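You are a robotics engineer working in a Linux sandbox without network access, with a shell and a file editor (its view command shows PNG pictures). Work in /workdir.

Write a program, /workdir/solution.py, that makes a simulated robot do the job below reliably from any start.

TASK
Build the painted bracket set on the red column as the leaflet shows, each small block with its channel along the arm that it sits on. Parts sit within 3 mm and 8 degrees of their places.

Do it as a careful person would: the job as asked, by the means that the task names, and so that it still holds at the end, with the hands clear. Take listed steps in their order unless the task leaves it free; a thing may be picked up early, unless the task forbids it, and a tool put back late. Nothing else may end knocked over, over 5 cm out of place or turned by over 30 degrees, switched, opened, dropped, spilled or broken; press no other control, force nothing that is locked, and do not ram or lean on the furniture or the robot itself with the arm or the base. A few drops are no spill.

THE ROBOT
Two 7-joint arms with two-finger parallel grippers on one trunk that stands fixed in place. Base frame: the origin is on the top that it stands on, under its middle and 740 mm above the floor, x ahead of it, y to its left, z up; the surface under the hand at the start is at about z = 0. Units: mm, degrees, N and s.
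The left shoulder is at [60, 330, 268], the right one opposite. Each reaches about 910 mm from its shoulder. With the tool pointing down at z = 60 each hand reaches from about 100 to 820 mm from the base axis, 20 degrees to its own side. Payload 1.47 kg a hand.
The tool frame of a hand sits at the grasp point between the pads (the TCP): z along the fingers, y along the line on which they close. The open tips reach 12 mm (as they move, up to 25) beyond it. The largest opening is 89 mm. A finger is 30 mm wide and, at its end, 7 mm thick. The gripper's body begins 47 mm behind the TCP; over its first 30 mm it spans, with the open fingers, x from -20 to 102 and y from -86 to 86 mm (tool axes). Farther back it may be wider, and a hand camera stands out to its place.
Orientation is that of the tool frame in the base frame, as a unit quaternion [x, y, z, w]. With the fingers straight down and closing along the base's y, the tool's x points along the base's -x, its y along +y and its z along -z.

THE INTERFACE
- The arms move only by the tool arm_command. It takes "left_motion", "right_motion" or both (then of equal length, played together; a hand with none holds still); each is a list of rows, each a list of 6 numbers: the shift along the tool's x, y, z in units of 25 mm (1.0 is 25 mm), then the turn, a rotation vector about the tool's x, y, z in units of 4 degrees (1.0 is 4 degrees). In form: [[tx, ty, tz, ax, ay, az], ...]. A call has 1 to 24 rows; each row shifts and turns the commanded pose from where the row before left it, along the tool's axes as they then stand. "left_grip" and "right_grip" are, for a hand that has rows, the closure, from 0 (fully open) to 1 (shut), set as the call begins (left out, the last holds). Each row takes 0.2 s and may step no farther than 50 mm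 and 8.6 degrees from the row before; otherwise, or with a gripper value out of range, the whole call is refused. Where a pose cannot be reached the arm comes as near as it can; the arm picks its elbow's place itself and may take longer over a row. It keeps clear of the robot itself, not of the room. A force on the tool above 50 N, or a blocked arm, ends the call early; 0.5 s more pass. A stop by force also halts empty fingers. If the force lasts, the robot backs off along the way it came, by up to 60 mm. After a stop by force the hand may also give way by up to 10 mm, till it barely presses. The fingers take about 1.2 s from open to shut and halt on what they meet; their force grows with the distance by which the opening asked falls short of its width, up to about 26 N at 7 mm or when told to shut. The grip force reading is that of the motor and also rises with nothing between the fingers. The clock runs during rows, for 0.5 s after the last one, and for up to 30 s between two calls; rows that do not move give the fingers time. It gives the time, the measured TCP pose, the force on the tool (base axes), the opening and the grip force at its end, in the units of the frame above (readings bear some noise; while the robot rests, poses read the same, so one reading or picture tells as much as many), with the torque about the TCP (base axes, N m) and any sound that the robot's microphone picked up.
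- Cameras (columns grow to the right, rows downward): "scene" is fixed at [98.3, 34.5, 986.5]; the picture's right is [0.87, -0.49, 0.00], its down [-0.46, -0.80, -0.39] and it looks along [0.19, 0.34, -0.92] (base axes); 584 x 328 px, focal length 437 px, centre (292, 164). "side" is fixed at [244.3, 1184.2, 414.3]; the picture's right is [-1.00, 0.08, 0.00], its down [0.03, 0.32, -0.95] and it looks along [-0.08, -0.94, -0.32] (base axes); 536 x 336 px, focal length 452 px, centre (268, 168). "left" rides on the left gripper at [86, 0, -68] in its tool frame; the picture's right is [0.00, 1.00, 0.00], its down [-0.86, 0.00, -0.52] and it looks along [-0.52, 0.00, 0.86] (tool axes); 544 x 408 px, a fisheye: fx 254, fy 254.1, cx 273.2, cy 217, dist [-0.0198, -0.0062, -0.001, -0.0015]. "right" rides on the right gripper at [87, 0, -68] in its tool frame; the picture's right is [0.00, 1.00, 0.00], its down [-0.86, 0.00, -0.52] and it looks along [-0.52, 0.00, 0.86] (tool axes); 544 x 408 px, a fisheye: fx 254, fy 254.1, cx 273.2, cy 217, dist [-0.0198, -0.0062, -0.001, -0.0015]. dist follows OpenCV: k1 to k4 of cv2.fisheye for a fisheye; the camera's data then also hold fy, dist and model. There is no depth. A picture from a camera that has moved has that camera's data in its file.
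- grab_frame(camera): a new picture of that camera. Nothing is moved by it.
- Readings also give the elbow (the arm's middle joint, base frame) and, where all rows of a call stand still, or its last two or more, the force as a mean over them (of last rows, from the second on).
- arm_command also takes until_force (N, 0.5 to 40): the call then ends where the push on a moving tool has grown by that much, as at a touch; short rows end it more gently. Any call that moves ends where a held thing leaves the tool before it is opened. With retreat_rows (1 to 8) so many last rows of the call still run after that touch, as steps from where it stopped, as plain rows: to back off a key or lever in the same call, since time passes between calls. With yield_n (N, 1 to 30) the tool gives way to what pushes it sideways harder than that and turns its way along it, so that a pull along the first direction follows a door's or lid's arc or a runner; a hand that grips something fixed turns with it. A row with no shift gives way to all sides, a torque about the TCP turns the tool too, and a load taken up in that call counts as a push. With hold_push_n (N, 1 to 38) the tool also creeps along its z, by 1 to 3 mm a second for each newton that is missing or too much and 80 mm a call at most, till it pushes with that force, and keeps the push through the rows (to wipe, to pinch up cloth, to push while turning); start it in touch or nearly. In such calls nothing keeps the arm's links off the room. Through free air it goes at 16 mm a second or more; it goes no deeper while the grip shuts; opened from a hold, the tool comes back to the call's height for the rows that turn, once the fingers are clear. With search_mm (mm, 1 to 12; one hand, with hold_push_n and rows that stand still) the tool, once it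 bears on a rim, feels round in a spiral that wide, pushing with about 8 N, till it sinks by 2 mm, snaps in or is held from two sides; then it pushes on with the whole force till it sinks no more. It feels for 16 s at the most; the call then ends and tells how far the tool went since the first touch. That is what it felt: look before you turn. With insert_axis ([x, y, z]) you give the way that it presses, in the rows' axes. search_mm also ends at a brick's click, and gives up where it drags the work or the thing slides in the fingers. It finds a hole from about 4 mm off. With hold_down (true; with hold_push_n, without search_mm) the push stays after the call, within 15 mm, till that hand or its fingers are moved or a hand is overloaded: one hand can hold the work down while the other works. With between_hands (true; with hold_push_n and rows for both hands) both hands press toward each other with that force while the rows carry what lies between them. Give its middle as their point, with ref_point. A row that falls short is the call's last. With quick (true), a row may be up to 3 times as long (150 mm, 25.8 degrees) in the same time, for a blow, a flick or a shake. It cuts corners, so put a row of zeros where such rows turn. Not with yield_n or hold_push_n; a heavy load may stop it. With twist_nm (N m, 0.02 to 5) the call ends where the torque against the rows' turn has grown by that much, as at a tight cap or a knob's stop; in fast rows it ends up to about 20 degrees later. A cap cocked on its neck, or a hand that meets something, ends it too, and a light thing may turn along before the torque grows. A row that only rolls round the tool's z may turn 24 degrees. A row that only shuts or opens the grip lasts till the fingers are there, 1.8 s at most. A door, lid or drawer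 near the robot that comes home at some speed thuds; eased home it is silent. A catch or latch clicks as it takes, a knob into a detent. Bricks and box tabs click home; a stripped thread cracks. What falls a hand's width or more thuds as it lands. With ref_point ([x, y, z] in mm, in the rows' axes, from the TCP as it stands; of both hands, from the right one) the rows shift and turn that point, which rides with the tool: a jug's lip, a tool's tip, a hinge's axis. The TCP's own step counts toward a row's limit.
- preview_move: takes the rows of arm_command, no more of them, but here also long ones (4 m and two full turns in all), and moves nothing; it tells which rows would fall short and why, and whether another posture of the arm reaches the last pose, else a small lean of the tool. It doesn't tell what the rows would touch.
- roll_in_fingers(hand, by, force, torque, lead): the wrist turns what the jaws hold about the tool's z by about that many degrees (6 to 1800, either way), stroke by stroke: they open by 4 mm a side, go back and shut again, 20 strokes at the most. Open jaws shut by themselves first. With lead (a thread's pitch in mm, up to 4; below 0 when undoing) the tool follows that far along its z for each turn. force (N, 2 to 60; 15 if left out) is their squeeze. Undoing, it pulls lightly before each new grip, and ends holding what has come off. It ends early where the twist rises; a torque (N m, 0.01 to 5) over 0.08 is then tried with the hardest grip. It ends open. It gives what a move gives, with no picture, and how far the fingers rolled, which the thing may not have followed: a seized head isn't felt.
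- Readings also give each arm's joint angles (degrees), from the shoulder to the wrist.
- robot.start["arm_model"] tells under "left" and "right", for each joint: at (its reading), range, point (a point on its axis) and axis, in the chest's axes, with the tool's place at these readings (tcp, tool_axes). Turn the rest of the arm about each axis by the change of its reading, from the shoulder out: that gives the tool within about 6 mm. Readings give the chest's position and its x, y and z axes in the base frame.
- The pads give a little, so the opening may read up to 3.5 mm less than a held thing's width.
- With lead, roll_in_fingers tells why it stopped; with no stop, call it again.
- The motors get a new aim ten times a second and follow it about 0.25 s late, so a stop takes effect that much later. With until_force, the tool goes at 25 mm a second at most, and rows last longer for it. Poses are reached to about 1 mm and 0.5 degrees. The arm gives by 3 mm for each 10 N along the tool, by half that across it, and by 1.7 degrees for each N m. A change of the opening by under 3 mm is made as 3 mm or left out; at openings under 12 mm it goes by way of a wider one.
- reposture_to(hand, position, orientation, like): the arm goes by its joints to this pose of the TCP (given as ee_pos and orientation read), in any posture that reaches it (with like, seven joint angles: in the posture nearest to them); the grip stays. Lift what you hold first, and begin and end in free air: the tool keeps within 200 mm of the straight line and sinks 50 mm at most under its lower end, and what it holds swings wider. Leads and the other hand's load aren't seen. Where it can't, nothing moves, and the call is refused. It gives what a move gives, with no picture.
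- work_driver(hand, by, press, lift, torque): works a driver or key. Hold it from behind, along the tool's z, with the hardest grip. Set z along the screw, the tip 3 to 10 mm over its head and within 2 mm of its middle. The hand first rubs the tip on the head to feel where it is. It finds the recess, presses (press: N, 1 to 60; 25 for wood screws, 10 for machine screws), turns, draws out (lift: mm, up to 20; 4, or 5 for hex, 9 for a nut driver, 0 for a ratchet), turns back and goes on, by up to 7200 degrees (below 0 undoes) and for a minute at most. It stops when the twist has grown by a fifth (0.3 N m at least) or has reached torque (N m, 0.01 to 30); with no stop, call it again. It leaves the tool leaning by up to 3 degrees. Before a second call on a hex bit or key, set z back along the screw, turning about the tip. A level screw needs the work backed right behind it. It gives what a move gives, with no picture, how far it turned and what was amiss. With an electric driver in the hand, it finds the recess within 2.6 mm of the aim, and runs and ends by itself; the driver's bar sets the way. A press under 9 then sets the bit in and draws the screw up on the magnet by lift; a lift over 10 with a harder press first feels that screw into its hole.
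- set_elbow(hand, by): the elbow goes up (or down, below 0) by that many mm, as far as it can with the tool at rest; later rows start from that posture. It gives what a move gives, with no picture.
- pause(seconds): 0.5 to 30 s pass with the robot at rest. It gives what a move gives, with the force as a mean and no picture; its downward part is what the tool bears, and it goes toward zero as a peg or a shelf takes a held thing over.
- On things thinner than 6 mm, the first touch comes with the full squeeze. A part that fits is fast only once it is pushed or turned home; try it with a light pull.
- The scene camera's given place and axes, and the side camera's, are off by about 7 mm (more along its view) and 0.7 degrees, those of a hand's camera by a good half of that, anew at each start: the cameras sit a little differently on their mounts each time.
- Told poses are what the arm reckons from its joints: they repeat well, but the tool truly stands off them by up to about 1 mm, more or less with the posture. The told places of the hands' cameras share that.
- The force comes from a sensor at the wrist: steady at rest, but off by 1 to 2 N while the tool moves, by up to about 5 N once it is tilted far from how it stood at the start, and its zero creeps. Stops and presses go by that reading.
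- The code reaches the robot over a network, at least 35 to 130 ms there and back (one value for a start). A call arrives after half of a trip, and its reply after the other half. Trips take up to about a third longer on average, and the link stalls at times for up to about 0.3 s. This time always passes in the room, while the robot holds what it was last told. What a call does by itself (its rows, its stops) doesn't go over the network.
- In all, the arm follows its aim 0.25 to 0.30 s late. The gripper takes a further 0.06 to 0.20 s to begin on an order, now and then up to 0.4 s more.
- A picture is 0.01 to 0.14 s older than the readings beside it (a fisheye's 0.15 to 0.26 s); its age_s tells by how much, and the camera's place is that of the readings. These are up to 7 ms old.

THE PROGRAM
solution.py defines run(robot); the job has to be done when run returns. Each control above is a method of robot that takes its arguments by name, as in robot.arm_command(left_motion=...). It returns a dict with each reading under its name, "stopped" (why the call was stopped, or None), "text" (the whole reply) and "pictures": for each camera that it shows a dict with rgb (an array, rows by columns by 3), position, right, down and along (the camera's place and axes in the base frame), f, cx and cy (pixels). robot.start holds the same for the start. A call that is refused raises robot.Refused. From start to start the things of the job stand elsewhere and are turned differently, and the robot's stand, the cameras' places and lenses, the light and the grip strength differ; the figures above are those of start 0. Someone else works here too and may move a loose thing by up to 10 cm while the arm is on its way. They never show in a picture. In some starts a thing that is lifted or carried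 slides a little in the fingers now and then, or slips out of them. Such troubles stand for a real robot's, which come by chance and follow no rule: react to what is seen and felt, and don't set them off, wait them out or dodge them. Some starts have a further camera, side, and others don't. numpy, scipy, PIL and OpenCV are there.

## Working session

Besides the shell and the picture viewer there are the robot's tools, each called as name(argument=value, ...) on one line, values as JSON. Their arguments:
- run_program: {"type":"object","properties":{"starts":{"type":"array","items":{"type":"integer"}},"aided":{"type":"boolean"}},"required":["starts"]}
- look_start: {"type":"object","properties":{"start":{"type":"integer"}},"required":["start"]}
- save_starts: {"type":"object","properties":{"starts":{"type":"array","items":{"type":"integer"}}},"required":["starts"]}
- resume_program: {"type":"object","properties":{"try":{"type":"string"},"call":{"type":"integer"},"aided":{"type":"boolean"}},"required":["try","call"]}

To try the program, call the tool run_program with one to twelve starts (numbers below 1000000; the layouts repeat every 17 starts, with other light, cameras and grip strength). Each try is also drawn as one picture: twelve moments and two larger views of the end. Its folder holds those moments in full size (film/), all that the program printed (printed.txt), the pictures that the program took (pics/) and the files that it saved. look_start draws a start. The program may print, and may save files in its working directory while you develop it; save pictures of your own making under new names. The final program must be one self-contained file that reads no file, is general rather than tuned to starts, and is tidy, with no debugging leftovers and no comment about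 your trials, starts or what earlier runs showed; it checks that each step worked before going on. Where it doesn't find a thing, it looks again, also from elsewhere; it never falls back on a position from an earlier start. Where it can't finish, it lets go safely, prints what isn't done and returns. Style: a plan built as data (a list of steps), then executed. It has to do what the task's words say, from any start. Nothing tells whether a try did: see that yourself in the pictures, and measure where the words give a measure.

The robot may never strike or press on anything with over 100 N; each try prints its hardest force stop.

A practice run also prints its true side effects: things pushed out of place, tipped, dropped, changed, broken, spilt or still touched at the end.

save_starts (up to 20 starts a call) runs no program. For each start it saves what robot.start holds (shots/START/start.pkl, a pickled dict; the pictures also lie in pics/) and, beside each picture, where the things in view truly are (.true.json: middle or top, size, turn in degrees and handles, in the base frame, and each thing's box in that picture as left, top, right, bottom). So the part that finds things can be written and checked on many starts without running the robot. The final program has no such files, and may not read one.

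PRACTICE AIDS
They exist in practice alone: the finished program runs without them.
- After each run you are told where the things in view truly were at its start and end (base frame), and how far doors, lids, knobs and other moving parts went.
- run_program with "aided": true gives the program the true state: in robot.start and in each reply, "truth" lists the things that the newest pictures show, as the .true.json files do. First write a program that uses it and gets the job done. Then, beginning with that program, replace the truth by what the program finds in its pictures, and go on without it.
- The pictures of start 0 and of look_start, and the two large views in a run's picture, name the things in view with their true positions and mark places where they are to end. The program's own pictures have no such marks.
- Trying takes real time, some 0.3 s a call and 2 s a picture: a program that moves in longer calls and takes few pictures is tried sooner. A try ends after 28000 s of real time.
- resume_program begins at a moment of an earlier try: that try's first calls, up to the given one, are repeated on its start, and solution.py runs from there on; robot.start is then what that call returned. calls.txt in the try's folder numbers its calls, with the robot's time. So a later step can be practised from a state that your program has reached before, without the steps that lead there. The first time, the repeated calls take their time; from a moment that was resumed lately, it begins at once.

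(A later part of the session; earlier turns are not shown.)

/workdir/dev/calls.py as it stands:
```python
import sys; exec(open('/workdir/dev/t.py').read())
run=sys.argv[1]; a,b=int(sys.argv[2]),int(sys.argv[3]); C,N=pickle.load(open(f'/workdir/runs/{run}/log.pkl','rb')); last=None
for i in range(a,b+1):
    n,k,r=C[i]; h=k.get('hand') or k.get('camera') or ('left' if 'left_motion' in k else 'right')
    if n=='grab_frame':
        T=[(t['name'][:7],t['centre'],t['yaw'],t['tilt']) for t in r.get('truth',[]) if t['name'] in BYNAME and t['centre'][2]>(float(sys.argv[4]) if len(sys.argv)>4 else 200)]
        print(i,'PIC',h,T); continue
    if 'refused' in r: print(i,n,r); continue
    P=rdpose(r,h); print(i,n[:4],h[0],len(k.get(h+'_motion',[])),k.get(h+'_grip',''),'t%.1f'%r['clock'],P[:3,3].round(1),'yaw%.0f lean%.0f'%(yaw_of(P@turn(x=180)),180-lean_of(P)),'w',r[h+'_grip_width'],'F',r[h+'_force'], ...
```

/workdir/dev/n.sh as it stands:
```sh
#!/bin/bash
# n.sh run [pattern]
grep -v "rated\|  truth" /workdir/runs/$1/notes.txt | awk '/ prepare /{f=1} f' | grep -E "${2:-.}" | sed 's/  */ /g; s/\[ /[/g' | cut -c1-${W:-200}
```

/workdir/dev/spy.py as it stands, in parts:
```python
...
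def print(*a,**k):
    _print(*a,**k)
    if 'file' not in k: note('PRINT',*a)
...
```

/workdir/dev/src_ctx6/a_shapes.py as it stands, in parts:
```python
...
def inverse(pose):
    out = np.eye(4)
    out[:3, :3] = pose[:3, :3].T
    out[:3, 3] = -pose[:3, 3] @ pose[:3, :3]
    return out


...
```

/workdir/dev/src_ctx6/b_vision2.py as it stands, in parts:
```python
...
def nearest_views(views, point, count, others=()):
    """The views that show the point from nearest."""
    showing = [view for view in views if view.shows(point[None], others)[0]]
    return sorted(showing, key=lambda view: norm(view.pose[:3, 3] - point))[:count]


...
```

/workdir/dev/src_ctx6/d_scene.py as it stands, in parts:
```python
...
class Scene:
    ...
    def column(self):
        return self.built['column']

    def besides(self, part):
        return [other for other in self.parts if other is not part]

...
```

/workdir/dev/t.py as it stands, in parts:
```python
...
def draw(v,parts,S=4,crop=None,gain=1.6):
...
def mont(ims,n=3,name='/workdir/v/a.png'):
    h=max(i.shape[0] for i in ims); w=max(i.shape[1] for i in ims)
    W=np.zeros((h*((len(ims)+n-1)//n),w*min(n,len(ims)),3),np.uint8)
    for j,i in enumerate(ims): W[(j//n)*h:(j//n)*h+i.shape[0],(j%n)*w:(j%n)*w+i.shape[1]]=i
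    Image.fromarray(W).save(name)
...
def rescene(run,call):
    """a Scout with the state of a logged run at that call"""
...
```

run_program(starts=[102,103,104,105,106,107,108,109], aided=true)

```text
start 102: the program ran to its end; ended at 1591 s after 1147 calls; force stops 0; side effects: none; picture: runs/026_start102/film.png
truly, at the start (base frame, mm): column plinth middle [328.0, 400.0, 69.0], turned -90.0 degrees; large cap block middle [395.0, 194.0, 18.0], turned -87.0 degrees; short green arm middle [453.0, 441.0, 17.0], turned -69.0 degrees; short blue arm middle [390.0, 550.0, 17.0], turned 95.0 degrees; small block middle [395.0, 257.0, 11.0], turned -81.0 degrees; small block middle [166.0, 129.0, 11.0], turned -93.0 degrees; small block middle [293.0, 259.0, 11.0], turned 43.0 degrees; small block middle [222.0, 112.0, 11.0], turned -45.0 degrees; long green arm middle [136.0, 506.0, 23.0], turned 61.0 degrees; long blue arm middle [168.0, 644.0, 23.0], turned 175.0 degrees; small block middle [192.0, 333.0, 11.0], turned 178.0 degrees; small block middle [320.0, 191.0, 11.0], turned 45.0 degrees; small block middle [288.0, 103.0, 11.0], turned 100.0 degrees; small block middle [469.0, 161.0, 11.0], turned 6.0 degrees; marble slab middle [338.0, -85.0, 89.0], turned -90.0 degrees; carved bracket middle [244.0, -25.0, 46.0], turned -180.0 degrees
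truly, at the end (base frame, mm): column plinth middle [328.0, 400.0, 69.0], turned -90.0 degrees; large cap block middle [328.0, 400.0, 143.0], turned -90.0 degrees; short green arm middle [328.0, 400.0, 163.0], turned -90.0 degrees; short blue arm middle [327.0, 400.0, 163.0], turned 0.0 degrees; small block middle [277.0, 400.0, 183.0], turned 0.0 degrees; small block middle [418.0, 400.0, 221.0], turned 0.0 degrees; small block middle [328.0, 450.0, 183.0], turned 90.0 degrees; small block middle [328.0, 310.0, 221.0], turned -90.0 degrees; long green arm middle [328.0, 400.0, 195.0], turned 90.0 degrees; long blue arm middle [328.0, 400.0, 195.0], turned 0.0 degrees; small block middle [328.0, 350.0, 183.0], turned 90.0 degrees; small block middle [378.0, 400.0, 183.0], turned 0.0 degrees; small block middle [238.0, 400.0, 221.0], turned 0.0 degrees; small block middle [327.0, 490.0, 221.0], turned -90.0 degrees; grooved post middle [225.0, -533.0, 9.0], turned 87.0 degrees; grooved post middle [286.0, -533.0, 9.0], turned 93.0 degrees
drop lower block 1 [-29.  -1.  52.]
Setback at the lower block 1: injected drop
drop upper block 2 [39. 14. 34.]
Setback at the upper block 2: injected drop
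drop upper block 4 [16. -3. 79.]
Setback at the upper block 4: injected drop
The bracket set is built.
calls 1148 pictures 152 cpu 184

start 103: the program ran to its end; ended at 2875 s after 2043 calls; force stops 1, the hardest at 50 N; side effects: none; picture: runs/026_start103/film.png
truly, at the start (base frame, mm): column plinth middle [324.0, 486.0, 69.0], turned -93.0 degrees; large cap block middle [355.0, 337.0, 18.0], turned 56.0 degrees; short green arm middle [209.0, 447.0, 17.0], turned 76.0 degrees; short blue arm middle [442.0, 679.0, 17.0], turned 43.0 degrees; small block middle [432.0, 532.0, 11.0], turned -112.0 degrees; small block middle [378.0, 255.0, 11.0], turned 123.0 degrees; small block middle [124.0, 463.0, 11.0], turned 155.0 degrees; small block middle [119.0, 178.0, 11.0], turned 122.0 degrees; long green arm middle [135.0, 628.0, 23.0], turned 138.0 degrees; long blue arm middle [331.0, 776.0, 23.0], turned -97.0 degrees; small block middle [430.0, 370.0, 11.0], turned 106.0 degrees; small block middle [143.0, 252.0, 11.0], turned 77.0 degrees; small block middle [376.0, 197.0, 11.0], turned -94.0 degrees; small block middle [474.0, 199.0, 11.0], turned 2.0 degrees; marble slab middle [338.0, 15.0, 89.0], turned -90.0 degrees; carved bracket middle [244.0, 35.0, 46.0], turned 180.0 degrees
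truly, at the end (base frame, mm): column plinth middle [324.0, 486.0, 69.0], turned -93.0 degrees; large cap block middle [324.0, 486.0, 143.0], turned -2.0 degrees; short green arm middle [324.0, 486.0, 163.0], turned 88.0 degrees; short blue arm middle [324.0, 486.0, 163.0], turned 178.0 degrees; small block middle [326.0, 536.0, 183.0], turned 87.0 degrees; small block middle [274.0, 487.0, 183.0], turned 178.0 degrees; small block middle [374.0, 484.0, 183.0], turned 178.0 degrees; small block middle [119.0, 178.0, 11.0], turned 122.0 degrees; long green arm middle [302.0, 621.0, 23.0], turned 180.0 degrees; long blue arm middle [331.0, 776.0, 23.0], turned -97.0 degrees; small block middle [322.0, 436.0, 183.0], turned 88.0 degrees; small block middle [143.0, 252.0, 11.0], turned 77.0 degrees; small block middle [454.0, 546.0, 11.0], turned 90.0 degrees; small block middle [474.0, 199.0, 11.0], turned 2.0 degrees; grooved post middle [225.0, -433.0, 9.0], turned 87.0 degrees
uch as was asked; the commanded pose now lies on the row's line, as far along as the tool got
Setback at the lower block 1: the left arm did not arrive: stopped in row 5 (left hand): the force on the tool changed by as much as was asked; the commanded pose now lies on the row's line, as far along as the tool got
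Setback at the lower block 1: the left arm did not arrive: stopped in row 6 (left hand): the force on the tool changed by as much as was asked; the commanded pose now lies on the row's line, as far along as the tool got
Setback at the lower block 1: the left arm did not arrive: stopped in row 6 (left hand): the force on the tool changed by as much as was asked; the commanded pose now lies on the row's line, as far along as the tool got
Setback at the lower block 1: the left arm did not arrive: stopped in row 6 (left hand): the force on the tool changed by as much as was asked; the commanded pose now lies on the row's line, as far along as the tool got
Setback at the lower block 1: the left arm did not arrive: stopped in row 5 (left hand): the force on the tool changed by as much as was asked; the commanded pose now lies on the row's line, as far along as the tool got
Setback at the lower block 1: the left arm did not arrive: stopped in row 5 (left hand): the force on the tool changed by as much as was asked; the commanded pose now lies on the row's line, as far along as the tool got
Setback at the lower block 1: the left arm did not arrive: stopped in row 5 (left hand): the force on the tool changed by as much as was asked; the commanded pose now lies on the row's line, as far along as the tool got
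Setback at the lower block 1: the left arm did not arrive: stopped in row 5 (left hand): the force on the tool changed by as much as was asked; the commanded pose now lies on the row's line, as far along as the tool got
Setback at the lower block 1: the left arm did not arrive: stopped in row 6 (left hand): the force on the tool changed by as much as was asked; the commanded pose now lies on the row's line, as far along as the tool got
Setback at the lower block 1: the left arm did not arrive: stopped in row 5 (left hand): the force on the tool changed by as much as was asked; the commanded pose now lies on the row's line, as far along as the tool got
Giving up: the lower block 1 could not be set in its place
Not done: lower block 1, long green arm, long blue arm, upper block 1, upper block 2, upper block 3, upper block 4
calls 2044 pictures 281 cpu 374

start 104: the program ran to its end; ended at 2009 s after 1409 calls; force stops 0; side effects: none; picture: runs/026_start104/film.png
truly, at the start (base frame, mm): column plinth middle [324.0, 66.0, 69.0], turned -15.0 degrees; large cap block middle [153.0, -139.0, 18.0], turned -4.0 degrees; short green arm middle [377.0, 291.0, 17.0], turned -90.0 degrees; short blue arm middle [203.0, 154.0, 17.0], turned -92.0 degrees; small block middle [210.0, 34.0, 11.0], turned -80.0 degrees; small block middle [473.0, 128.0, 11.0], turned 10.0 degrees; small block middle [440.0, 14.0, 11.0], turned -74.0 degrees; small block middle [114.0, 158.0, 11.0], turned -177.0 degrees; long green arm middle [235.0, 357.0, 23.0], turned 90.0 degrees; long blue arm middle [511.0, 418.0, 23.0], turned 26.0 degrees; small block middle [354.0, -218.0, 11.0], turned 144.0 degrees; small block middle [121.0, 32.0, 11.0], turned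 160.0 degrees; small block middle [317.0, 231.0, 11.0], turned -177.0 degrees; small block middle [472.0, -108.0, 11.0], turned -173.0 degrees; leaflet middle [607.0, 104.0, 133.0], turned -91.0 degrees; marble slab middle [338.0, -385.0, 89.0], turned -90.0 degrees
truly, at the end (base frame, mm): column plinth middle [324.0, 66.0, 69.0], turned -15.0 degrees; large cap block middle [325.0, 65.0, 143.0], turned -104.0 degrees; short green arm middle [325.0, 65.0, 163.0], turned -104.0 degrees; short blue arm middle [324.0, 65.0, 163.0], turned -14.0 degrees; small block middle [237.0, 87.0, 221.0], turned 166.0 degrees; small block middle [312.0, 17.0, 183.0], turned -104.0 degrees; small block middle [337.0, 113.0, 183.0], turned -104.0 degrees; small block middle [303.0, -22.0, 221.0], turned 76.0 degrees; long green arm middle [325.0, 65.0, 195.0], turned 76.0 degrees; long blue arm middle [324.0, 65.0, 195.0], turned 166.0 degrees; small block middle [412.0, 43.0, 221.0], turned 166.0 degrees; small block middle [373.0, 53.0, 183.0], turned 166.0 degrees; small block middle [276.0, 77.0, 183.0], turned 166.0 degrees; small block middle [347.0, 153.0, 221.0], turned 76.0 degrees; screen stand middle [288.0, -620.0, 14.0], turned -90.0 degrees; carved bracket middle [244.0, -445.0, 46.0], turned 180.0 degrees
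drop short green arm [-2.  2. 61.]
Setback at the short green arm: injected drop
Setback at the short green arm: the right arm did not arrive: stopped in row 8 (right hand): the force on the tool changed by as much as was asked; the commanded pose now lies on the row's line, as far along as the tool got
drop lower block 1 [ 13. -37.  89.]
Setback at the lower block 1: injected drop
drop upper block 3 [  9. -21.  33.]
Setback at the upper block 3: injected drop
Setback at the upper block 3: the small block is no longer in its place
The bracket set is built.
calls 1410 pictures 174 cpu 174

start 105: the program ran to its end; ended at 1860 s after 1284 calls; force stops 0; side effects: none; picture: runs/026_start105/film.png
truly, at the start (base frame, mm): column plinth middle [408.0, -78.0, 69.0], turned -168.0 degrees; large cap block middle [254.0, 19.0, 18.0], turned 57.0 degrees; short green arm middle [164.0, 179.0, 17.0], turned 106.0 degrees; short blue arm middle [418.0, 179.0, 17.0], turned 73.0 degrees; small block middle [155.0, 69.0, 11.0], turned -111.0 degrees; small block middle [304.0, -340.0, 11.0], turned -169.0 degrees; small block middle [262.0, -82.0, 11.0], turned 110.0 degrees; small block middle [245.0, -173.0, 11.0], turned -59.0 degrees; long green arm middle [271.0, 210.0, 23.0], turned 74.0 degrees; long blue arm middle [353.0, 203.0, 23.0], turned -89.0 degrees; small block middle [203.0, -73.0, 11.0], turned 39.0 degrees; small block middle [339.0, -247.0, 11.0], turned 64.0 degrees; small block middle [107.0, -11.0, 11.0], turned 145.0 degrees; small block middle [444.0, -235.0, 11.0], turned 19.0 degrees; leaflet middle [612.0, 1.0, 133.0], turned -90.0 degrees; marble slab middle [338.0, -485.0, 89.0], turned -90.0 degrees
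truly, at the end (base frame, mm): column plinth middle [408.0, -78.0, 69.0], turned -168.0 degrees; large cap block middle [408.0, -78.0, 143.0], turned 12.0 degrees; short green arm middle [408.0, -78.0, 163.0], turned 102.0 degrees; short blue arm middle [408.0, -78.0, 163.0], turned 12.0 degrees; small block middle [320.0, -98.0, 221.0], turned -168.0 degrees; small block middle [427.0, -167.0, 221.0], turned -78.0 degrees; small block middle [457.0, -68.0, 183.0], turned 12.0 degrees; small block middle [359.0, -89.0, 183.0], turned -168.0 degrees; long green arm middle [409.0, -78.0, 195.0], turned 102.0 degrees; long blue arm middle [408.0, -79.0, 195.0], turned -168.0 degrees; small block middle [390.0, 9.0, 221.0], turned -79.0 degrees; small block middle [419.0, -127.0, 183.0], turned 102.0 degrees; small block middle [496.0, -60.0, 221.0], turned 12.0 degrees; small block middle [398.0, -29.0, 183.0], turned -78.0 degrees; carved bracket middle [244.0, -545.0, 46.0], turned -180.0 degrees; carved bracket middle [244.0, -505.0, 46.0], turned -180.0 degrees
drop lower block 1 [-10.  58.  74.]
Setback at the lower block 1: injected drop
drop lower block 2 [  0.  23. 108.]
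Setback at the lower block 2: injected drop
drop upper block 2 [-7. 21. 86.]
Setback at the upper block 2: injected drop
The bracket set is built.
calls 1285 pictures 157 cpu 478

start 106: the program ran to its end; ended at 2166 s after 1509 calls; force stops 0; side effects: none; picture: runs/026_start106/film.png
truly, at the start (base frame, mm): column plinth middle [377.0, 55.0, 69.0], turned -177.0 degrees; large cap block middle [299.0, 189.0, 18.0], turned 17.0 degrees; short green arm middle [175.0, 125.0, 17.0], turned -145.0 degrees; short blue arm middle [382.0, 247.0, 17.0], turned 87.0 degrees; small block middle [460.0, -85.0, 11.0], turned 10.0 degrees; small block middle [456.0, -237.0, 11.0], turned 162.0 degrees; small block middle [267.0, -24.0, 11.0], turned -149.0 degrees; small block middle [86.0, -52.0, 11.0], turned 39.0 degrees; long green arm middle [235.0, 366.0, 23.0], turned -127.0 degrees; long blue arm middle [480.0, 213.0, 23.0], turned 93.0 degrees; small block middle [334.0, -68.0, 11.0], turned 124.0 degrees; small block middle [363.0, -126.0, 11.0], turned -67.0 degrees; small block middle [304.0, -197.0, 11.0], turned -48.0 degrees; small block middle [128.0, 43.0, 11.0], turned -101.0 degrees; marble slab middle [338.0, -385.0, 89.0], turned -90.0 degrees; leaflet middle [613.0, 27.0, 133.0], turned -91.0 degrees
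truly, at the end (base frame, mm): column plinth middle [377.0, 55.0, 69.0], turned -177.0 degrees; large cap block middle [377.0, 54.0, 143.0], turned 3.0 degrees; short green arm middle [377.0, 54.0, 163.0], turned -88.0 degrees; short blue arm middle [377.0, 54.0, 163.0], turned -177.0 degrees; small block middle [327.0, 52.0, 183.0], turned 2.0 degrees; small block middle [380.0, -36.0, 221.0], turned -88.0 degrees; small block middle [379.0, 4.0, 183.0], turned 92.0 degrees; small block middle [286.0, 50.0, 221.0], turned -177.0 degrees; long green arm middle [377.0, 54.0, 195.0], turned -88.0 degrees; long blue arm middle [376.0, 54.0, 195.0], turned -177.0 degrees; small block middle [375.0, 104.0, 183.0], turned 92.0 degrees; small block middle [466.0, 58.0, 221.0], turned 3.0 degrees; small block middle [373.0, 144.0, 221.0], turned -88.0 degrees; small block middle [427.0, 56.0, 183.0], turned 2.0 degrees; screen stand middle [288.0, -620.0, 14.0], turned -90.0 degrees; carved bracket middle [245.0, -446.0, 46.0], turned -180.0 degrees
drop long blue arm [ 20. -23.  72.]
Setback at the long blue arm: injected drop
drop upper block 2 [43. 16. 85.]
Setback at the upper block 2: injected drop
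Setback at the upper block 3: the right arm has no clear way
drop upper block 3 [  6. -15. 104.]
Setback at the upper block 3: injected drop
Setback at the upper block 4: the right arm did not arrive: stopped in row 8 (right hand): the force on the tool changed by as much as was asked; the commanded pose now lies on the row's line, as far along as the tool got
Setback at the upper block 4: the right arm did not arrive: stopped in row 8 (right hand): the force on the tool changed by as much as was asked; the commanded pose now lies on the row's line, as far along as the tool got
The bracket set is built.
calls 1510 pictures 187 cpu 253

start 107: the program ran to its end; ended at 2980 s after 2044 calls; force stops 0; side effects: none; picture: runs/026_start107/film.png
truly, at the start (base frame, mm): column plinth middle [364.0, 198.0, 69.0], turned 7.0 degrees; large cap block middle [285.0, 3.0, 18.0], turned 0.0 degrees; short green arm middle [311.0, 467.0, 17.0], turned -82.0 degrees; short blue arm middle [427.0, 374.0, 17.0], turned -90.0 degrees; small block middle [297.0, -122.0, 11.0], turned 148.0 degrees; small block middle [122.0, 175.0, 11.0], turned -104.0 degrees; small block middle [504.0, -149.0, 11.0], turned -42.0 degrees; small block middle [147.0, -126.0, 11.0], turned -144.0 degrees; long green arm middle [178.0, 455.0, 23.0], turned -36.0 degrees; long blue arm middle [376.0, 440.0, 23.0], turned -92.0 degrees; small block middle [202.0, 133.0, 11.0], turned 145.0 degrees; small block middle [134.0, 20.0, 11.0], turned 67.0 degrees; small block middle [277.0, 67.0, 11.0], turned -115.0 degrees; small block middle [416.0, -23.0, 11.0], turned -119.0 degrees; leaflet middle [576.0, 171.0, 133.0], turned -95.0 degrees; marble slab middle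 [338.0, -285.0, 89.0], turned -90.0 degrees
truly, at the end (base frame, mm): column plinth middle [364.0, 198.0, 69.0], turned 7.0 degrees; large cap block middle [364.0, 198.0, 143.0], turned 7.0 degrees; short green arm middle [364.0, 199.0, 163.0], turned -83.0 degrees; short blue arm middle [364.0, 199.0, 163.0], turned -173.0 degrees; small block middle [311.0, 70.0, 11.0], turned 0.0 degrees; small block middle [586.0, 483.0, 11.0], turned 34.0 degrees; small block middle [504.0, -149.0, 11.0], turned -42.0 degrees; small block middle [147.0, -126.0, 11.0], turned -144.0 degrees; long green arm middle [386.0, -6.0, 23.0], turned 90.0 degrees; long blue arm middle [376.0, 440.0, 23.0], turned -92.0 degrees; small block middle [370.0, 149.0, 183.0], turned 94.0 degrees; small block middle [413.0, 205.0, 183.0], turned -173.0 degrees; small block middle [358.0, 248.0, 183.0], turned -83.0 degrees; small block middle [314.0, 193.0, 183.0], turned -173.0 degrees; grooved post middle [225.0, -733.0, 9.0], turned 87.0 degrees; grooved post middle [286.0, -733.0, 9.0], turned 93.0 degrees
e commanded pose now lies on the row's line, as far along as the tool got
Setback at the lower block 2: the right arm did not arrive: stopped in row 5 (right hand): the force on the tool changed by as much as was asked; the commanded pose now lies on the row's line, as far along as the tool got
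Setback at the lower block 2: the right arm did not arrive: stopped in row 5 (right hand): the force on the tool changed by as much as was asked; the commanded pose now lies on the row's line, as far along as the tool got
Setback at the lower block 2: the right arm did not arrive: stopped in row 5 (right hand): the force on the tool changed by as much as was asked; the commanded pose now lies on the row's line, as far along as the tool got
Setback at the lower block 2: the right arm did not arrive: stopped in row 5 (right hand): the force on the tool changed by as much as was asked; the commanded pose now lies on the row's line, as far along as the tool got
Setback at the lower block 2: the right arm did not arrive: stopped in row 5 (right hand): the force on the tool changed by as much as was asked; the commanded pose now lies on the row's line, as far along as the tool got
Setback at the lower block 2: the right arm did not arrive: stopped in row 5 (right hand): the force on the tool changed by as much as was asked; the commanded pose now lies on the row's line, as far along as the tool got
Setback at the lower block 2: the right arm did not arrive: stopped in row 5 (right hand): the force on the tool changed by as much as was asked; the commanded pose now lies on the row's line, as far along as the tool got
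Setback at the lower block 2: the right arm did not arrive: stopped in row 6 (right hand): the force on the tool changed by as much as was asked; the commanded pose now lies on the row's line, as far along as the tool got
Setback at the lower block 2: the right arm did not arrive: stopped in row 5 (right hand): the force on the tool changed by as much as was asked; the commanded pose now lies on the row's line, as far along as the tool got
Setback at the lower block 2: the right arm did not arrive: stopped in row 5 (right hand): the force on the tool changed by as much as was asked; the commanded pose now lies on the row's line, as far along as the tool got
Giving up: the lower block 2 could not be set in its place
Not done: lower block 2, long green arm, long blue arm, upper block 1, upper block 2, upper block 3, upper block 4
calls 2045 pictures 257 cpu 390

start 108: the program ran to its end; ended at 2242 s after 1635 calls; force stops 0; side effects: none; picture: runs/026_start108/film.png
truly, at the start (base frame, mm): column plinth middle [232.0, 16.0, 69.0], turned 13.0 degrees; large cap block middle [420.0, -188.0, 18.0], turned -179.0 degrees; short green arm middle [264.0, 249.0, 17.0], turned 86.0 degrees; short blue arm middle [554.0, 225.0, 17.0], turned -132.0 degrees; small block middle [458.0, 15.0, 11.0], turned -51.0 degrees; small block middle [225.0, -276.0, 11.0], turned 0.0 degrees; small block middle [241.0, -141.0, 11.0], turned -166.0 degrees; small block middle [411.0, -261.0, 11.0], turned -68.0 degrees; long green arm middle [89.0, 148.0, 23.0], turned -84.0 degrees; long blue arm middle [356.0, 168.0, 23.0], turned 102.0 degrees; small block middle [470.0, -321.0, 11.0], turned 65.0 degrees; small block middle [336.0, -101.0,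 11.0], turned -117.0 degrees; small block middle [432.0, -102.0, 11.0], turned -85.0 degrees; small block middle [341.0, -229.0, 11.0], turned -58.0 degrees; leaflet middle [620.0, -71.0, 133.0], turned -91.0 degrees
truly, at the end (base frame, mm): column plinth middle [232.0, 16.0, 69.0], turned 13.0 degrees; large cap block middle [232.0, 16.0, 143.0], turned -167.0 degrees; short green arm middle [232.0, 16.0, 163.0], turned 103.0 degrees; short blue arm middle [232.0, 16.0, 163.0], turned 13.0 degrees; small block middle [183.0, 5.0, 183.0], turned 13.0 degrees; small block middle [211.0, 105.0, 221.0], turned -77.0 degrees; small block middle [220.0, 65.0, 183.0], turned -77.0 degrees; small block middle [253.0, -70.0, 221.0], turned -76.0 degrees; long green arm middle [232.0, 17.0, 195.0], turned -77.0 degrees; long blue arm middle [232.0, 17.0, 195.0], turned -167.0 degrees; small block middle [145.0, -4.0, 221.0], turned -167.0 degrees; small block middle [243.0, -32.0, 183.0], turned -77.0 degrees; small block middle [314.0, 17.0, 15.0], turned -168.0 degrees; small block middle [281.0, 28.0, 183.0], turned 13.0 degrees; carved bracket middle [244.0, -545.0, 46.0], turned 180.0 degrees; carved bracket middle [244.0, -505.0, 46.0], turned 180.0 degrees
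drop lower block 3 [-0. 55. 44.]
Setback at the lower block 3: injected drop
drop long green arm [50. 22. 48.]
Setback at the long green arm: injected drop
drop upper block 2 [-20. -23.  44.]
Setback at the upper block 2: injected drop
Setback at the upper block 4: no small block is within reach
Setback at the upper block 4: no small block is within reach
Setback at the upper block 4: no small block is within reach
Setback at the upper block 4: no small block is within reach
Setback at the upper block 4: no small block is within reach
Setback at the upper block 4: no small block is within reach
Setback at the upper block 4: no small block is within reach
Setback at the upper block 4: no small block is within reach
Setback at the upper block 4: no small block is within reach
Setback at the upper block 4: no small block is within reach
Setback at the upper block 4: no small block is within reach
Setback at the upper block 4: no small block is within reach
Giving up: the upper block 4 could not be set in its place
Not done: upper block 4
calls 1636 pictures 217 cpu 244

start 109: the program ran to its end; ended at 1988 s after 1417 calls; force stops 0; side effects: none; picture: runs/026_start109/film.png
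truly, at the start (base frame, mm): column plinth middle [322.0, 501.0, 69.0], turned -107.0 degrees; large cap block middle [505.0, 279.0, 18.0], turned 147.0 degrees; short green arm middle [250.0, 679.0, 17.0], turned 104.0 degrees; short blue arm middle [464.0, 626.0, 17.0], turned -92.0 degrees; small block middle [101.0, 483.0, 11.0], turned 71.0 degrees; small block middle [325.0, 293.0, 11.0], turned 27.0 degrees; small block middle [155.0, 279.0, 11.0], turned 148.0 degrees; small block middle [159.0, 375.0, 11.0], turned 145.0 degrees; long green arm middle [84.0, 645.0, 23.0], turned -123.0 degrees; long blue arm middle [385.0, 703.0, 23.0], turned -106.0 degrees; small block middle [263.0, 371.0, 11.0], turned 2.0 degrees; small block middle [194.0, 556.0, 11.0], turned 9.0 degrees; small block middle [406.0, 221.0, 11.0], turned 159.0 degrees; small block middle [287.0, 157.0, 11.0], turned -40.0 degrees; marble slab middle [338.0, 15.0, 89.0], turned -90.0 degrees; carved bracket middle [244.0, 35.0, 46.0], turned -180.0 degrees
truly, at the end (base frame, mm): column plinth middle [322.0, 501.0, 69.0], turned -107.0 degrees; large cap block middle [322.0, 501.0, 143.0], turned 162.0 degrees; short green arm middle [322.0, 501.0, 163.0], turned 73.0 degrees; short blue arm middle [322.0, 501.0, 163.0], turned -17.0 degrees; small block middle [349.0, 587.0, 221.0], turned -108.0 degrees; small block middle [370.0, 486.0, 183.0], turned -17.0 degrees; small block middle [408.0, 475.0, 221.0], turned 163.0 degrees; small block middle [337.0, 549.0, 183.0], turned 73.0 degrees; long green arm middle [323.0, 501.0, 195.0], turned -107.0 degrees; long blue arm middle [323.0, 501.0, 195.0], turned -17.0 degrees; small block middle [275.0, 516.0, 183.0], turned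 -17.0 degrees; small block middle [308.0, 453.0, 183.0], turned -107.0 degrees; small block middle [296.0, 415.0, 221.0], turned 73.0 degrees; small block middle [237.0, 528.0, 221.0], turned -17.0 degrees; grooved post middle [225.0, -433.0, 9.0], turned 87.0 degrees
Setback at the cap block: the cap block is no longer in its place
drop short green arm [ 24.  11. 122.]
Setback at the short green arm: injected drop
drop upper block 1 [-8. 21. 91.]
Setback at the upper block 1: injected drop
drop upper block 2 [-46.  32.  47.]
Setback at the upper block 2: injected drop
Setback at the upper block 2: the left arm did not arrive: stopped in row 7 (left hand): the force on the tool changed by as much as was asked; the commanded pose now lies on the row's line, as far along as the tool got
Setback at the upper block 2: the left arm refused: it found no way there; nothing moved
The bracket set is built.
calls 1418 pictures 181 cpu 233
```

```bash
cd /workdir; W=175 dev/n.sh 026_start103 | awk '/#### DROP/{f=1} f' | grep -E 'PRINT|lump|true near|=====|UNKNOWN|untwist|handover|####|after|text' | grep -v "PRINT drop\|injected" | sed 's/the force on the tool changed.*/FORCE/' | head -75
```

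```text
[410 t534] #### DROP lower block 3 [13.27 4.43 112.2 ]
[449 t580] after lower block 2 0.95 0.95 1.00 [-0.15 -0.22 0.39 0.06 0.26 -0.08] to column [-0.22 0.02 0.58 0.31 0.04 -0.08]
[449 t580] after lower block 1 0.97 0.97 1.00 [0.02 0.03 0.28 -0.03 -0.15 -1.05] to column [0.04 -0.02 0.32 -0.11 0.11 -1.05]
[449 t580] after short blue arm 0.93 0.93 0.7799421 [-0.01 -0.14 0.08 -0.37 -0.1 0.26] to column [-0.03 0.14 0.24 0.45 0.07 0.26]
[467 t608] lump gold [120.2 692.78 10.15] 41.00 0.89 [small block [120.71 692.66 10.43] 178.79 -0.45 False]
[467 t608] true near small block [121.00 694.00 11.00] -49.00 180
[467 t608] ===== rescue small block left 19.90 [120.71 692.66 10.43] 178.79 120.00 [372.93 79.84 29.92 -0.27 16.18 -38.34]
[527 t710] lump gold [152.57 670.33 12.72] 41.00 0.95 [small block [152.42 668.37 10.25] 0.01 -0.25 True]
[527 t710] true near small block [153.00 669.00 11.00] 0.00 0
[527 t710] ===== lower block 3 left 0.30 True [378.51 253.99 -0.42] [327.36 -13.43 27.55 -0.01 0.01 135.78]
[573 t782] after lower block 3 0.87 0.87 1.00 [0.6 -0.53 0.23 -0.26 -0.78 0.42] to column [-0.63 0.51 0.23 0.28 0.72 0.42]
[573 t782] ===== lower block 4 left 4.00 True [152.42 668.38 -0.25] [358.89 75.09 31.54 -0. 19.99 14.92]
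[593 t809] text arm_command [heard: thud]
[593 t809] #### DROP lower block 4 [10.32 -8.67 47.45]
[629 t850] after lower block 3 0.96 0.96 1.00 [0.51 -0.29 0.39 0.03 -0.35 0.58] to column [-0.52 0.27 0.39 0.02 0.3 0.58]
[629 t850] after lower block 2 0.94 0.94 1.00 [-0.21 0.01 0.33 0.15 0.63 -0.15] to column [0. 0.09 0.51 0.68 -0.05 -0.15]
[629 t850] after lower block 1 0.93 0.93 1.00 [0.17 0.34 0.26 0.2 -0.24 -1.36] to column [0.35 -0.15 0.31 -0.19 -0.14 -1.36]
[647 t877] lump gold [494.12 96.97 13.34] 41.00 0.91 [small block [494.03 98.28 14.69] 63.77 0.24 False]
[647 t877] true near small block [494.00 98.00 15.00] 54.00 63
[647 t877] ===== rescue small block left 7.30 [494.03 98.28 14.69] 63.77 0.00 [501.92 -28.27 35.17 0.08 18.77 -8.3 ]
[668 t928] text arm_command [stopped in row 11 (left hand): the force on the tool passed its limit at 50 N (the readings are from after the stop); the commanded pose is now th
[671 t932] untwist left [351.4 -9.81 59.9 0.07 -45.03 9.69]
[692 t972] ===== lower block 4 left 0.00 True [452.28 269.85 -0.09] [396.77 -8.72 27.88 -0. 0. -81.54]
[737 t1028] after lower block 4 0.86 0.86 1.00 [0.65 0.58 -0.19 0.31 0.8 -0.06] to column [-0.62 -0.62 -0.19 -0.14 -0.87 -0.06]
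[737 t1028] ===== long green arm left 0.40 True [134.06 628.16 -0.61] [307.24 76.07 38.39 -0.05 0.02 61.53]
[757 t1055] #### DROP long green arm [0.08 26.06 61.49]
[796 t1101] after lower block 4 0.98 0.98 1.00 [0.01 0.46 -0.04 0.29 0.35 0.25] to column [0.02 -0.47 -0.04 -0.13 -0.48 0.25]
[796 t1101] after lower block 3 0.95 0.95 1.00 [0.61 -0.22 0.16 0.11 -0.34 0.42] to column [-0.62 0.19 0.16 0.01 0.23 0.42]
[796 t1101] after lower block 2 0.47 0.47 0.62795544 [-0.16 0.35 0.34 0.34 0.75 0.12] to column [0.35 0.05 0.58 0.87 -0.16 0.11]
[796 t1101] after lower block 1 0.43 0.43 0.55978394 [-0.04 -0.41 0.81 0.71 -0.51 -0.97] to column [-0.41 0.02 0.81 -0.36 -0.59 -0.97]
[814 t1130] lump green [324.14 514.06 208.69] 241.00 0.72 [long green arm [324.04 504.19 204.24] 7.03 177.97 False]
[814 t1130] true near long green arm [324.00 504.00 205.00] 87.00 7
[832 t1175] lump gold [284.92 526.92 14.91] 180.00 0.60 [small block [285.82 526.55 18.82] 70.18 0.64 False]
[832 t1175] true near column plinth [324.00 486.00 69.00] -93.00 0
[850 t1208] lump gold [367.12 527.77 20.51] 186.00 0.59 [small block [367.46 528.53 15.29] 153.98 -1.03 False]
[850 t1208] true near column plinth [324.00 486.00 69.00] -93.00 0
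[868 t1240] lump gold [326.42 432.67 166.16] 201.00 0.46 [small block [322.8 435.23 180.69] 10.41 168.10 False]
[868 t1240] true near small block [321.00 436.00 183.00] 87.00 0
[868 t1240] lump gold [899.14 496.94 44.11] 120.00 0.08 [small block [900.05 505.43 16.86] 107.22 -0.57 False]
[868 t1240] true near small block [474.00 199.00 11.00] 2.00 0
[886 t1288] lump gold [247.44 -97.57 32.75] 66.00 0.09 [small block [246.29 -96.23 18.47] 87.02 1.51 False]
[886 t1288] true near small block [119.00 178.00 11.00] 122.00 0
[987 t1438] lump gold [364.85 522.1 14.14] 228.00 0.00 None
[987 t1438] true near column plinth [324.00 486.00 69.00] -93.00 0
[1005 t1467] lump gold [325.94 435.04 161.87] 189.00 0.08 [small block [322.4 436.49 172.72] 107.27 152.69 False]
[1005 t1467] true near small block [321.00 436.00 183.00] 87.00 0
[1104 t1610] lump gold [328.55 539.23 152.99] 193.00 0.40 [small block [328.49 540.02 173.96] 78.81 153.24 False]
[1104 t1610] true near small block [326.00 535.00 184.00] 87.00 7
[1122 t1642] lump gold [326.98 436.01 129.97] 181.00 0.00 [small block [323.8 446.06 130. ] 135.25 110.92 False]
[1122 t1642] true near large cap block [324.00 486.00 143.00] -3.00 0
[1145 t1676] lump gold [251.54 65.35 14.72] 84.00 0.33 [small block [244.05 58.87 21.85] 127.56 2.01 False]
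[1145 t1676] true near small block [119.00 178.00 11.00] 122.00 0
[1145 t1676] UNKNOWN small block [326.00 535.00 184.00] 87.00 7 [171.00 196.00]
[1145 t1676] UNKNOWN small block [321.00 436.00 183.00] 87.00 0 [172.00 193.00]
[1145 t1676] ===== rescue long green arm left 6.30 [324.04 504.11 204.13] 7.01 0.00 [352.83 40.85 234.27 -0.29 -7. 46.3 ]
[1210 t1787] lump gold [321.44 435.17 181.8 ] 213.00 0.89 [small block [321.01 435.51 182.57] 0.48 171.96 False]
[1210 t1787] true near small block [321.00 436.00 183.00] 87.00 0
[1210 t1787] UNKNOWN small block [326.00 536.00 183.00] 86.00 0 [172.00 193.00]
[1210 t1787] ===== lower block 1 left 0.20 True [375.79 196.13 -0.29] [342.92 -22.98 27.68 -0.04 0.01 108.74]
[1235 t1838] PRINT Setback at the long green arm: the left arm did not arrive: stopped in row 6 (left hand): FORCE
[1282 t1895] after lower block 4 0.98 0.98 1.00 [-0.07 0.09 0.22 0. 0.13 0.28] to column [0.07 -0.1 0.22 0.16 -0.22 0.28]
[1282 t1895] after lower block 3 0.95 0.95 1.00 [0.64 -0.23 -0. 0.05 -0.26 0.33] to column [-0.65 0.2 -0.01 0.1 0.17 0.33]
[1282 t1895] after lower block 2 0.96 0.96 1.00 [0.28 0.27 0.21 -0.05 -0.21 0.1 ] to column [0.2 -0.62 0.54 -0.13 0.2 0.2 ]
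[1282 t1895] UNKNOWN small block [326.00 536.00 183.00] 87.00 0 [172.00 193.00]
[1282 t1895] ===== lower block 1 left 0.00 True [453.06 544.14 0.17] [447.52 28.59 28.15 -0. 0. -119. ]
[1307 t1931] PRINT Setback at the lower block 1: the left arm did not arrive: stopped in row 5 (left hand): FORCE
[1354 t1991] after lower block 4 0.95 0.95 1.00 [-0.12 -0. 0.31 -0.03 0. 0.27] to column [0.12 -0. 0.31 0.18 -0.09 0.27]
[1354 t1991] after lower block 3 0.96 0.96 1.00 [0.62 -0.19 -0.04 -0.01 -0.21 0.22] to column [-0.63 0.17 -0.04 0.16 0.11 0.22]
[1354 t1991] after lower block 2 0.96 0.96 1.00 [0.3 0.83 0.25 -0.17 -0.11 0.13] to column [0.49 -0.61 0.55 -0.02 0.31 0.16]
[1354 t1991] UNKNOWN small block [325.00 536.00 183.00] 87.00 0 [172.00 193.00]
[1354 t1991] ===== lower block 1 left 0.00 True [452.95 544.82 0.1 ] [447.75 28.67 28.07 -0. 0. -119.07]
[1379 t2026] PRINT Setback at the lower block 1: the left arm did not arrive: stopped in row 5 (left hand): FORCE
[1426 t2082] after lower block 4 0.95 0.95 1.00 [0.11 0.05 0.51 0.01 -0.1 0.38] to column [-0.11 -0.07 0.51 0.15 0.04 0.38]
[1426 t2082] after lower block 3 0.94 0.94 1.00 [0.75 -0.25 0.19 0.04 -0.25 0.38] to column [-0.76 0.22 0.19 0.11 0.19 0.38]
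[1426 t2082] after lower block 2 0.95 0.95 1.00 [0.05 0.82 -0.24 -0.3 -0.08 0.02] to column [0.31 -0.45 0.28 -0.03 0.46 0.04]
```

```bash
cd /workdir && python3 dev/calls.py 026_start103 659 672 | cut -c1-230; W=150 dev/n.sh 026_start107 | awk '/#### DROP/{f=1} f' | grep -E 'PRINT|lump|true near|=====|UNKNOWN|untwist|handover|####|after lower block 2|text' | grep -v "PRINT drop\|injected" | sed 's/the force on the tool changed.*/FORCE/' | head -48
```

```text
659 arm_ l 7  t910.4 [501.5  92.3  34.8] yaw-37 lean18 w 50.1 F [-0.1, 0.4, -0.1] 
660 arm_ l 1 1.0 t911.8 [501.6  92.3  35. ] yaw-37 lean18 w 30.0 F [0.0, 0.3, 0.1] 
661 arm_ l 2  t912.9 [501.6  92.2  43. ] yaw-37 lean18 w 30.0 F [0.0, 0.6, -0.3] 
662 arm_ l 3  t914.1 [511.3  85.2  78.3] yaw-37 lean18 w 30.0 F [0.3, 0.5, -0.3] 
663 arm_ l 5  t917.7 [510.6  85.8 265.8] yaw-37 lean18 w 30.0 F [0.0, 0.3, -0.1] 
664 repo l 0  t919.4 [515.5 118.2 264.7] yaw-18 lean13 w 30.0 F [-0.1, 0.4, 0.0] 
665 repo l 0  t921.4 [517.3 149.9 265. ] yaw-0 lean45 w 30.0 F [-0.4, 0.4, -0.2] 
666 arm_ l 11  t924.2 [416.7 269.8  70.2] yaw-0 lean45 w 30.0 F [-0.8, 0.2, -0.1] 
667 arm_ l 4  t925.7 [437.9 269.8  44.1] yaw-0 lean45 w 30.0 F [-0.9, 0.3, 0.1] 
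668 arm_ l 11  t928.4 [438.2 270.   28.1] yaw-0 lean45 w 30.0 F [-0.7, 0.3, 0.3] stopped in row 11 (left hand): the force on the tool passed 
669 arm_ l 1 0.550561797752809 t929.6 [438.2 270.   28. ] yaw-0 lean45 w 40.4 F [-0.6, 0.4, 0.2] 
670 arm_ l 3  t930.9 [431.  270.1  35. ] yaw-0 lean45 w 40.4 F [-0.6, 0.3, 0.1] 
671 arm_ l 3  t932.1 [405.4 270.1  60.2] yaw-0 lean45 w 40.4 F [-0.4, 0.5, 0.0] 
672 arm_ l 24  t942.4 [406.1 270.4 294.3] yaw-0 lean45 w 40.4 F [-0.7, 0.4, 0.2] 
[451 t587] #### DROP lower block 4 [-13.93 13.21 58.12]
[495 t641] after lower block 2 0.97 0.97 1.00 [0.4 0.09 0.96 -0.13 -0.16 0.16] to column [0.04 -0.4 0.96 -0.22 0.18 0.16]
[513 t667] lump gold [585.31 482.18 11.17] 45.00 0.92 [small block [585.19 482.22 10.21] 0.00 -0.29 True]
[513 t667] true near small block [586.00 483.00 11.00] 34.00 0
[513 t667] ===== lower block 4 right 1.70 True [132.47 19.12 0.02] [356.47 78.26 27.99 0.04 0.06 -101.54]
[563 t745] ===== long green arm left 5.60 True [176.69 453.76 0.39] [171.66 43.15 43.59 -0.03 -25.04 100.5 ]
[588 t783] #### DROP long green arm [4.42 3.96 70.07]
[627 t830] after lower block 2 0.31 0.31 0.18560791 [-0.16 0.31 0.47 -0.21 -0.29 0.08] to column [0.33 0.13 0.47 -0.37 0.31 0.08]
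[645 t858] lump green [390.79 201.15 152.62] 234.00 0.27 [long green arm [395.78 213. 134.01] 108.06 32.09 False]
[645 t858] true near large cap block [364.00 198.00 143.00] 7.00 0
[663 t893] lump green [383.69 406.89 62.18] 102.00 0.00 None
[663 t893] true near long blue arm [376.00 440.00 23.00] -92.00 0
[675 t927] lump green [779.44 56.95 35.79] 90.00 0.07 [long green arm [816.85 62.39 24.85] 177.22 0.62 False]
[675 t927] true near small block [504.00 -149.00 11.00] -42.00 0
[675 t927] lump gold [855.42 -385.1 40.96] 156.00 0.47 [small block [856.21 -383.96 40.77] 69.78 23.11 False]
[675 t927] true near small block [504.00 -149.00 11.00] -42.00 0
[675 t927] lump gold [772.08 201.98 9.73] 36.00 0.26 [small block [769.74 200.34 10.49] 174.66 -1.80 False]
[675 t927] true near small block [586.00 483.00 11.00] 34.00 0
[675 t927] lump gold [845.41 333.05 9. ] 48.00 0.00 [small block [845.97 332.4 17.48] 136.03 -0.48 False]
[675 t927] true near small block [586.00 483.00 11.00] 34.00 0
[775 t1088] lump green [362.88 199.13 197.19] 234.00 0.66 [long green arm [364.43 198.41 198.43] 63.82 180.40 False]
[775 t1088] true near long green arm [364.00 198.00 198.00] -84.00 63
[793 t1137] lump gold [327.63 136.36 14.65] 210.00 0.80 [small block [325.67 141.49 16.38] 87.62 0.25 False]
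[793 t1137] true near column plinth [364.00 198.00 69.00] 7.00 0
[888 t1281] lump gold [278.35 -229.82 38.33] 78.00 0.34 [small block [284.51 -227.95 15.25] 101.47 -2.82 False]
[888 t1281] true near small block [297.00 -122.00 11.00] 148.00 0
[888 t1281] UNKNOWN small block [370.00 148.00 183.00] 97.00 0 [172.00 193.00]
[888 t1281] UNKNOWN small block [359.00 248.00 183.00] 96.00 0 [172.00 193.00]
[888 t1281] ===== rescue long green arm left 16.30 [364.29 198.31 198.11] 63.29 90.00 [313.35 -13.92 216.97 -26.71 0.23 110.36]
[921 t1348] handover failed
[984 t1440] lump gold [355.63 249.03 179.24] 209.00 0.89 [small block [355.02 247.16 182.92] 0.50 172.30 False]
[984 t1440] true near small block [355.00 247.00 183.00] 96.00 0
[1007 t1487] lump green [232.9 16.55 12.57] 41.00 0.82 [long green arm [236.78 15.47 10.09] 90.90 0.83 False]
[1007 t1487] true near long green arm [237.00 17.00 9.00] 180.00 90
[1007 t1487] UNKNOWN small block [371.00 148.00 183.00] 97.00 0 [172.00 193.00]
[1007 t1487] ===== rescue small block left 6.00 [355.02 247.16 182.92] 0.50 0.00 [306.47 -15.74 206.79 -0.17 0.47 -68.04]
[1060 t1586] UNKNOWN small block [372.00 149.00 183.00] 97.00 0 [172.00 193.00]
[1060 t1586] ===== rescue long green arm right 23.60 [236.58 14.1 7.55] 94.40 90.00 [369.04 70.92 27.24 4.4 0.13 -71.17]
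[1133 t1688] UNKNOWN small block [372.00 149.00 183.00] 97.00 0 [172.00 193.00]
[1133 t1688] ===== lower block 1 right 0.30 True [235.42 118.76 0.82] [481.74 68.64 28.79 -0.02 -0.01 21.03]
[1181 t1748] ===== lower block 2 left 2.40 True [296.24 -123.25 0.63] [508.58 -61.98 31.28 0. 12.07 120.29]
[1212 t1796] PRINT Setback at the lower block 2: the left arm did not arrive: stopped in row 5 (left hand): FORCE
[1259 t1853] UNKNOWN small block [372.00 149.00 183.00] 96.00 0 [172.00 193.00]
[1259 t1853] ===== lower block 2 right 0.00 True [308.92 69.61 0.35] [470.71 58.07 28.32 -0. -0. 121.55]
[1289 t1900] PRINT Setback at the lower block 2: the right arm did not arrive: stopped in row 5 (right hand): FORCE
[1341 t1969] UNKNOWN small block [372.00 149.00 183.00] 96.00 0 [172.00 193.00]
[1341 t1969] ===== lower block 2 right 0.00 True [310.13 70.11 0.34] [471.78 57.98 28.31 -0. -0. 122.08]
[1371 t2016] PRINT Setback at the lower block 2: the right arm did not arrive: stopped in row 5 (right hand): FORCE
```

```bash
cd /workdir && W=150 dev/n.sh 026_start108 | awk '/#### DROP upper/{f=1} f' | grep -E 'PRINT|lump|true near|=====|UNKNOWN|untwist|handover|####|text' | grep -v "PRINT drop\|injected" | head -12; cat > /tmp/g1.py <<'EOF'
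exec(open('/workdir/dev/t.py').read())
B,S,V,C,N=rescene('026_start108',1200)
p=[p for p in S.loose if not p.standing][0]; print(inverse(S.column.pose)@p.pose, p.middle)
vs=nearest_views([v for c,v in V.items() if 900<c<1300],p.middle,3,S.besides(p))
mont([draw(v,[p],2)[100:700,200:900] for v in vs],3)
EOF
OMP_NUM_THREADS=1 python3 /tmp/g1.py
```

```text
[1024 t1446] #### DROP upper block 2 [-19.84 -22.74 43.64]
[1099 t1551] lump gold [245.28 -99.04 12.2 ] 41.00 0.91 [small block [244.25 -99.68 10.91] 0.01 0.41 True]
[1099 t1551] true near small block [244.00 -100.00 11.00] -4.00 0
[1099 t1551] ===== upper block 2 left 5.10 True [244.25 -99.68 0.41] [472.43 -65.68 32.62 -0. 25.01 61.15]
[1148 t1629] ===== upper block 3 right 2.40 True [470.46 -320.67 -0.1 ] [412.69 1.95 30.55 -0.02 -12. -116.14]
[1199 t1698] PRINT Setback at the upper block 4: no small block is within reach
[1249 t1764] PRINT Setback at the upper block 4: no small block is within reach
[1287 t1811] PRINT Setback at the upper block 4: no small block is within reach
[1325 t1858] PRINT Setback at the upper block 4: no small block is within reach
[1363 t1904] PRINT Setback at the upper block 4: no small block is within reach
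[1401 t1952] PRINT Setback at the upper block 4: no small block is within reach
[1439 t1998] PRINT Setback at the upper block 4: no small block is within reach
[[ -0.01   0.43  -0.9  -10.64]
 [ -1.    -0.02  -0.   -79.55]
 [ -0.02   0.9    0.43   9.41]
 [  0.     0.     0.     1.  ]] [313.48  16.62  15.09]
```

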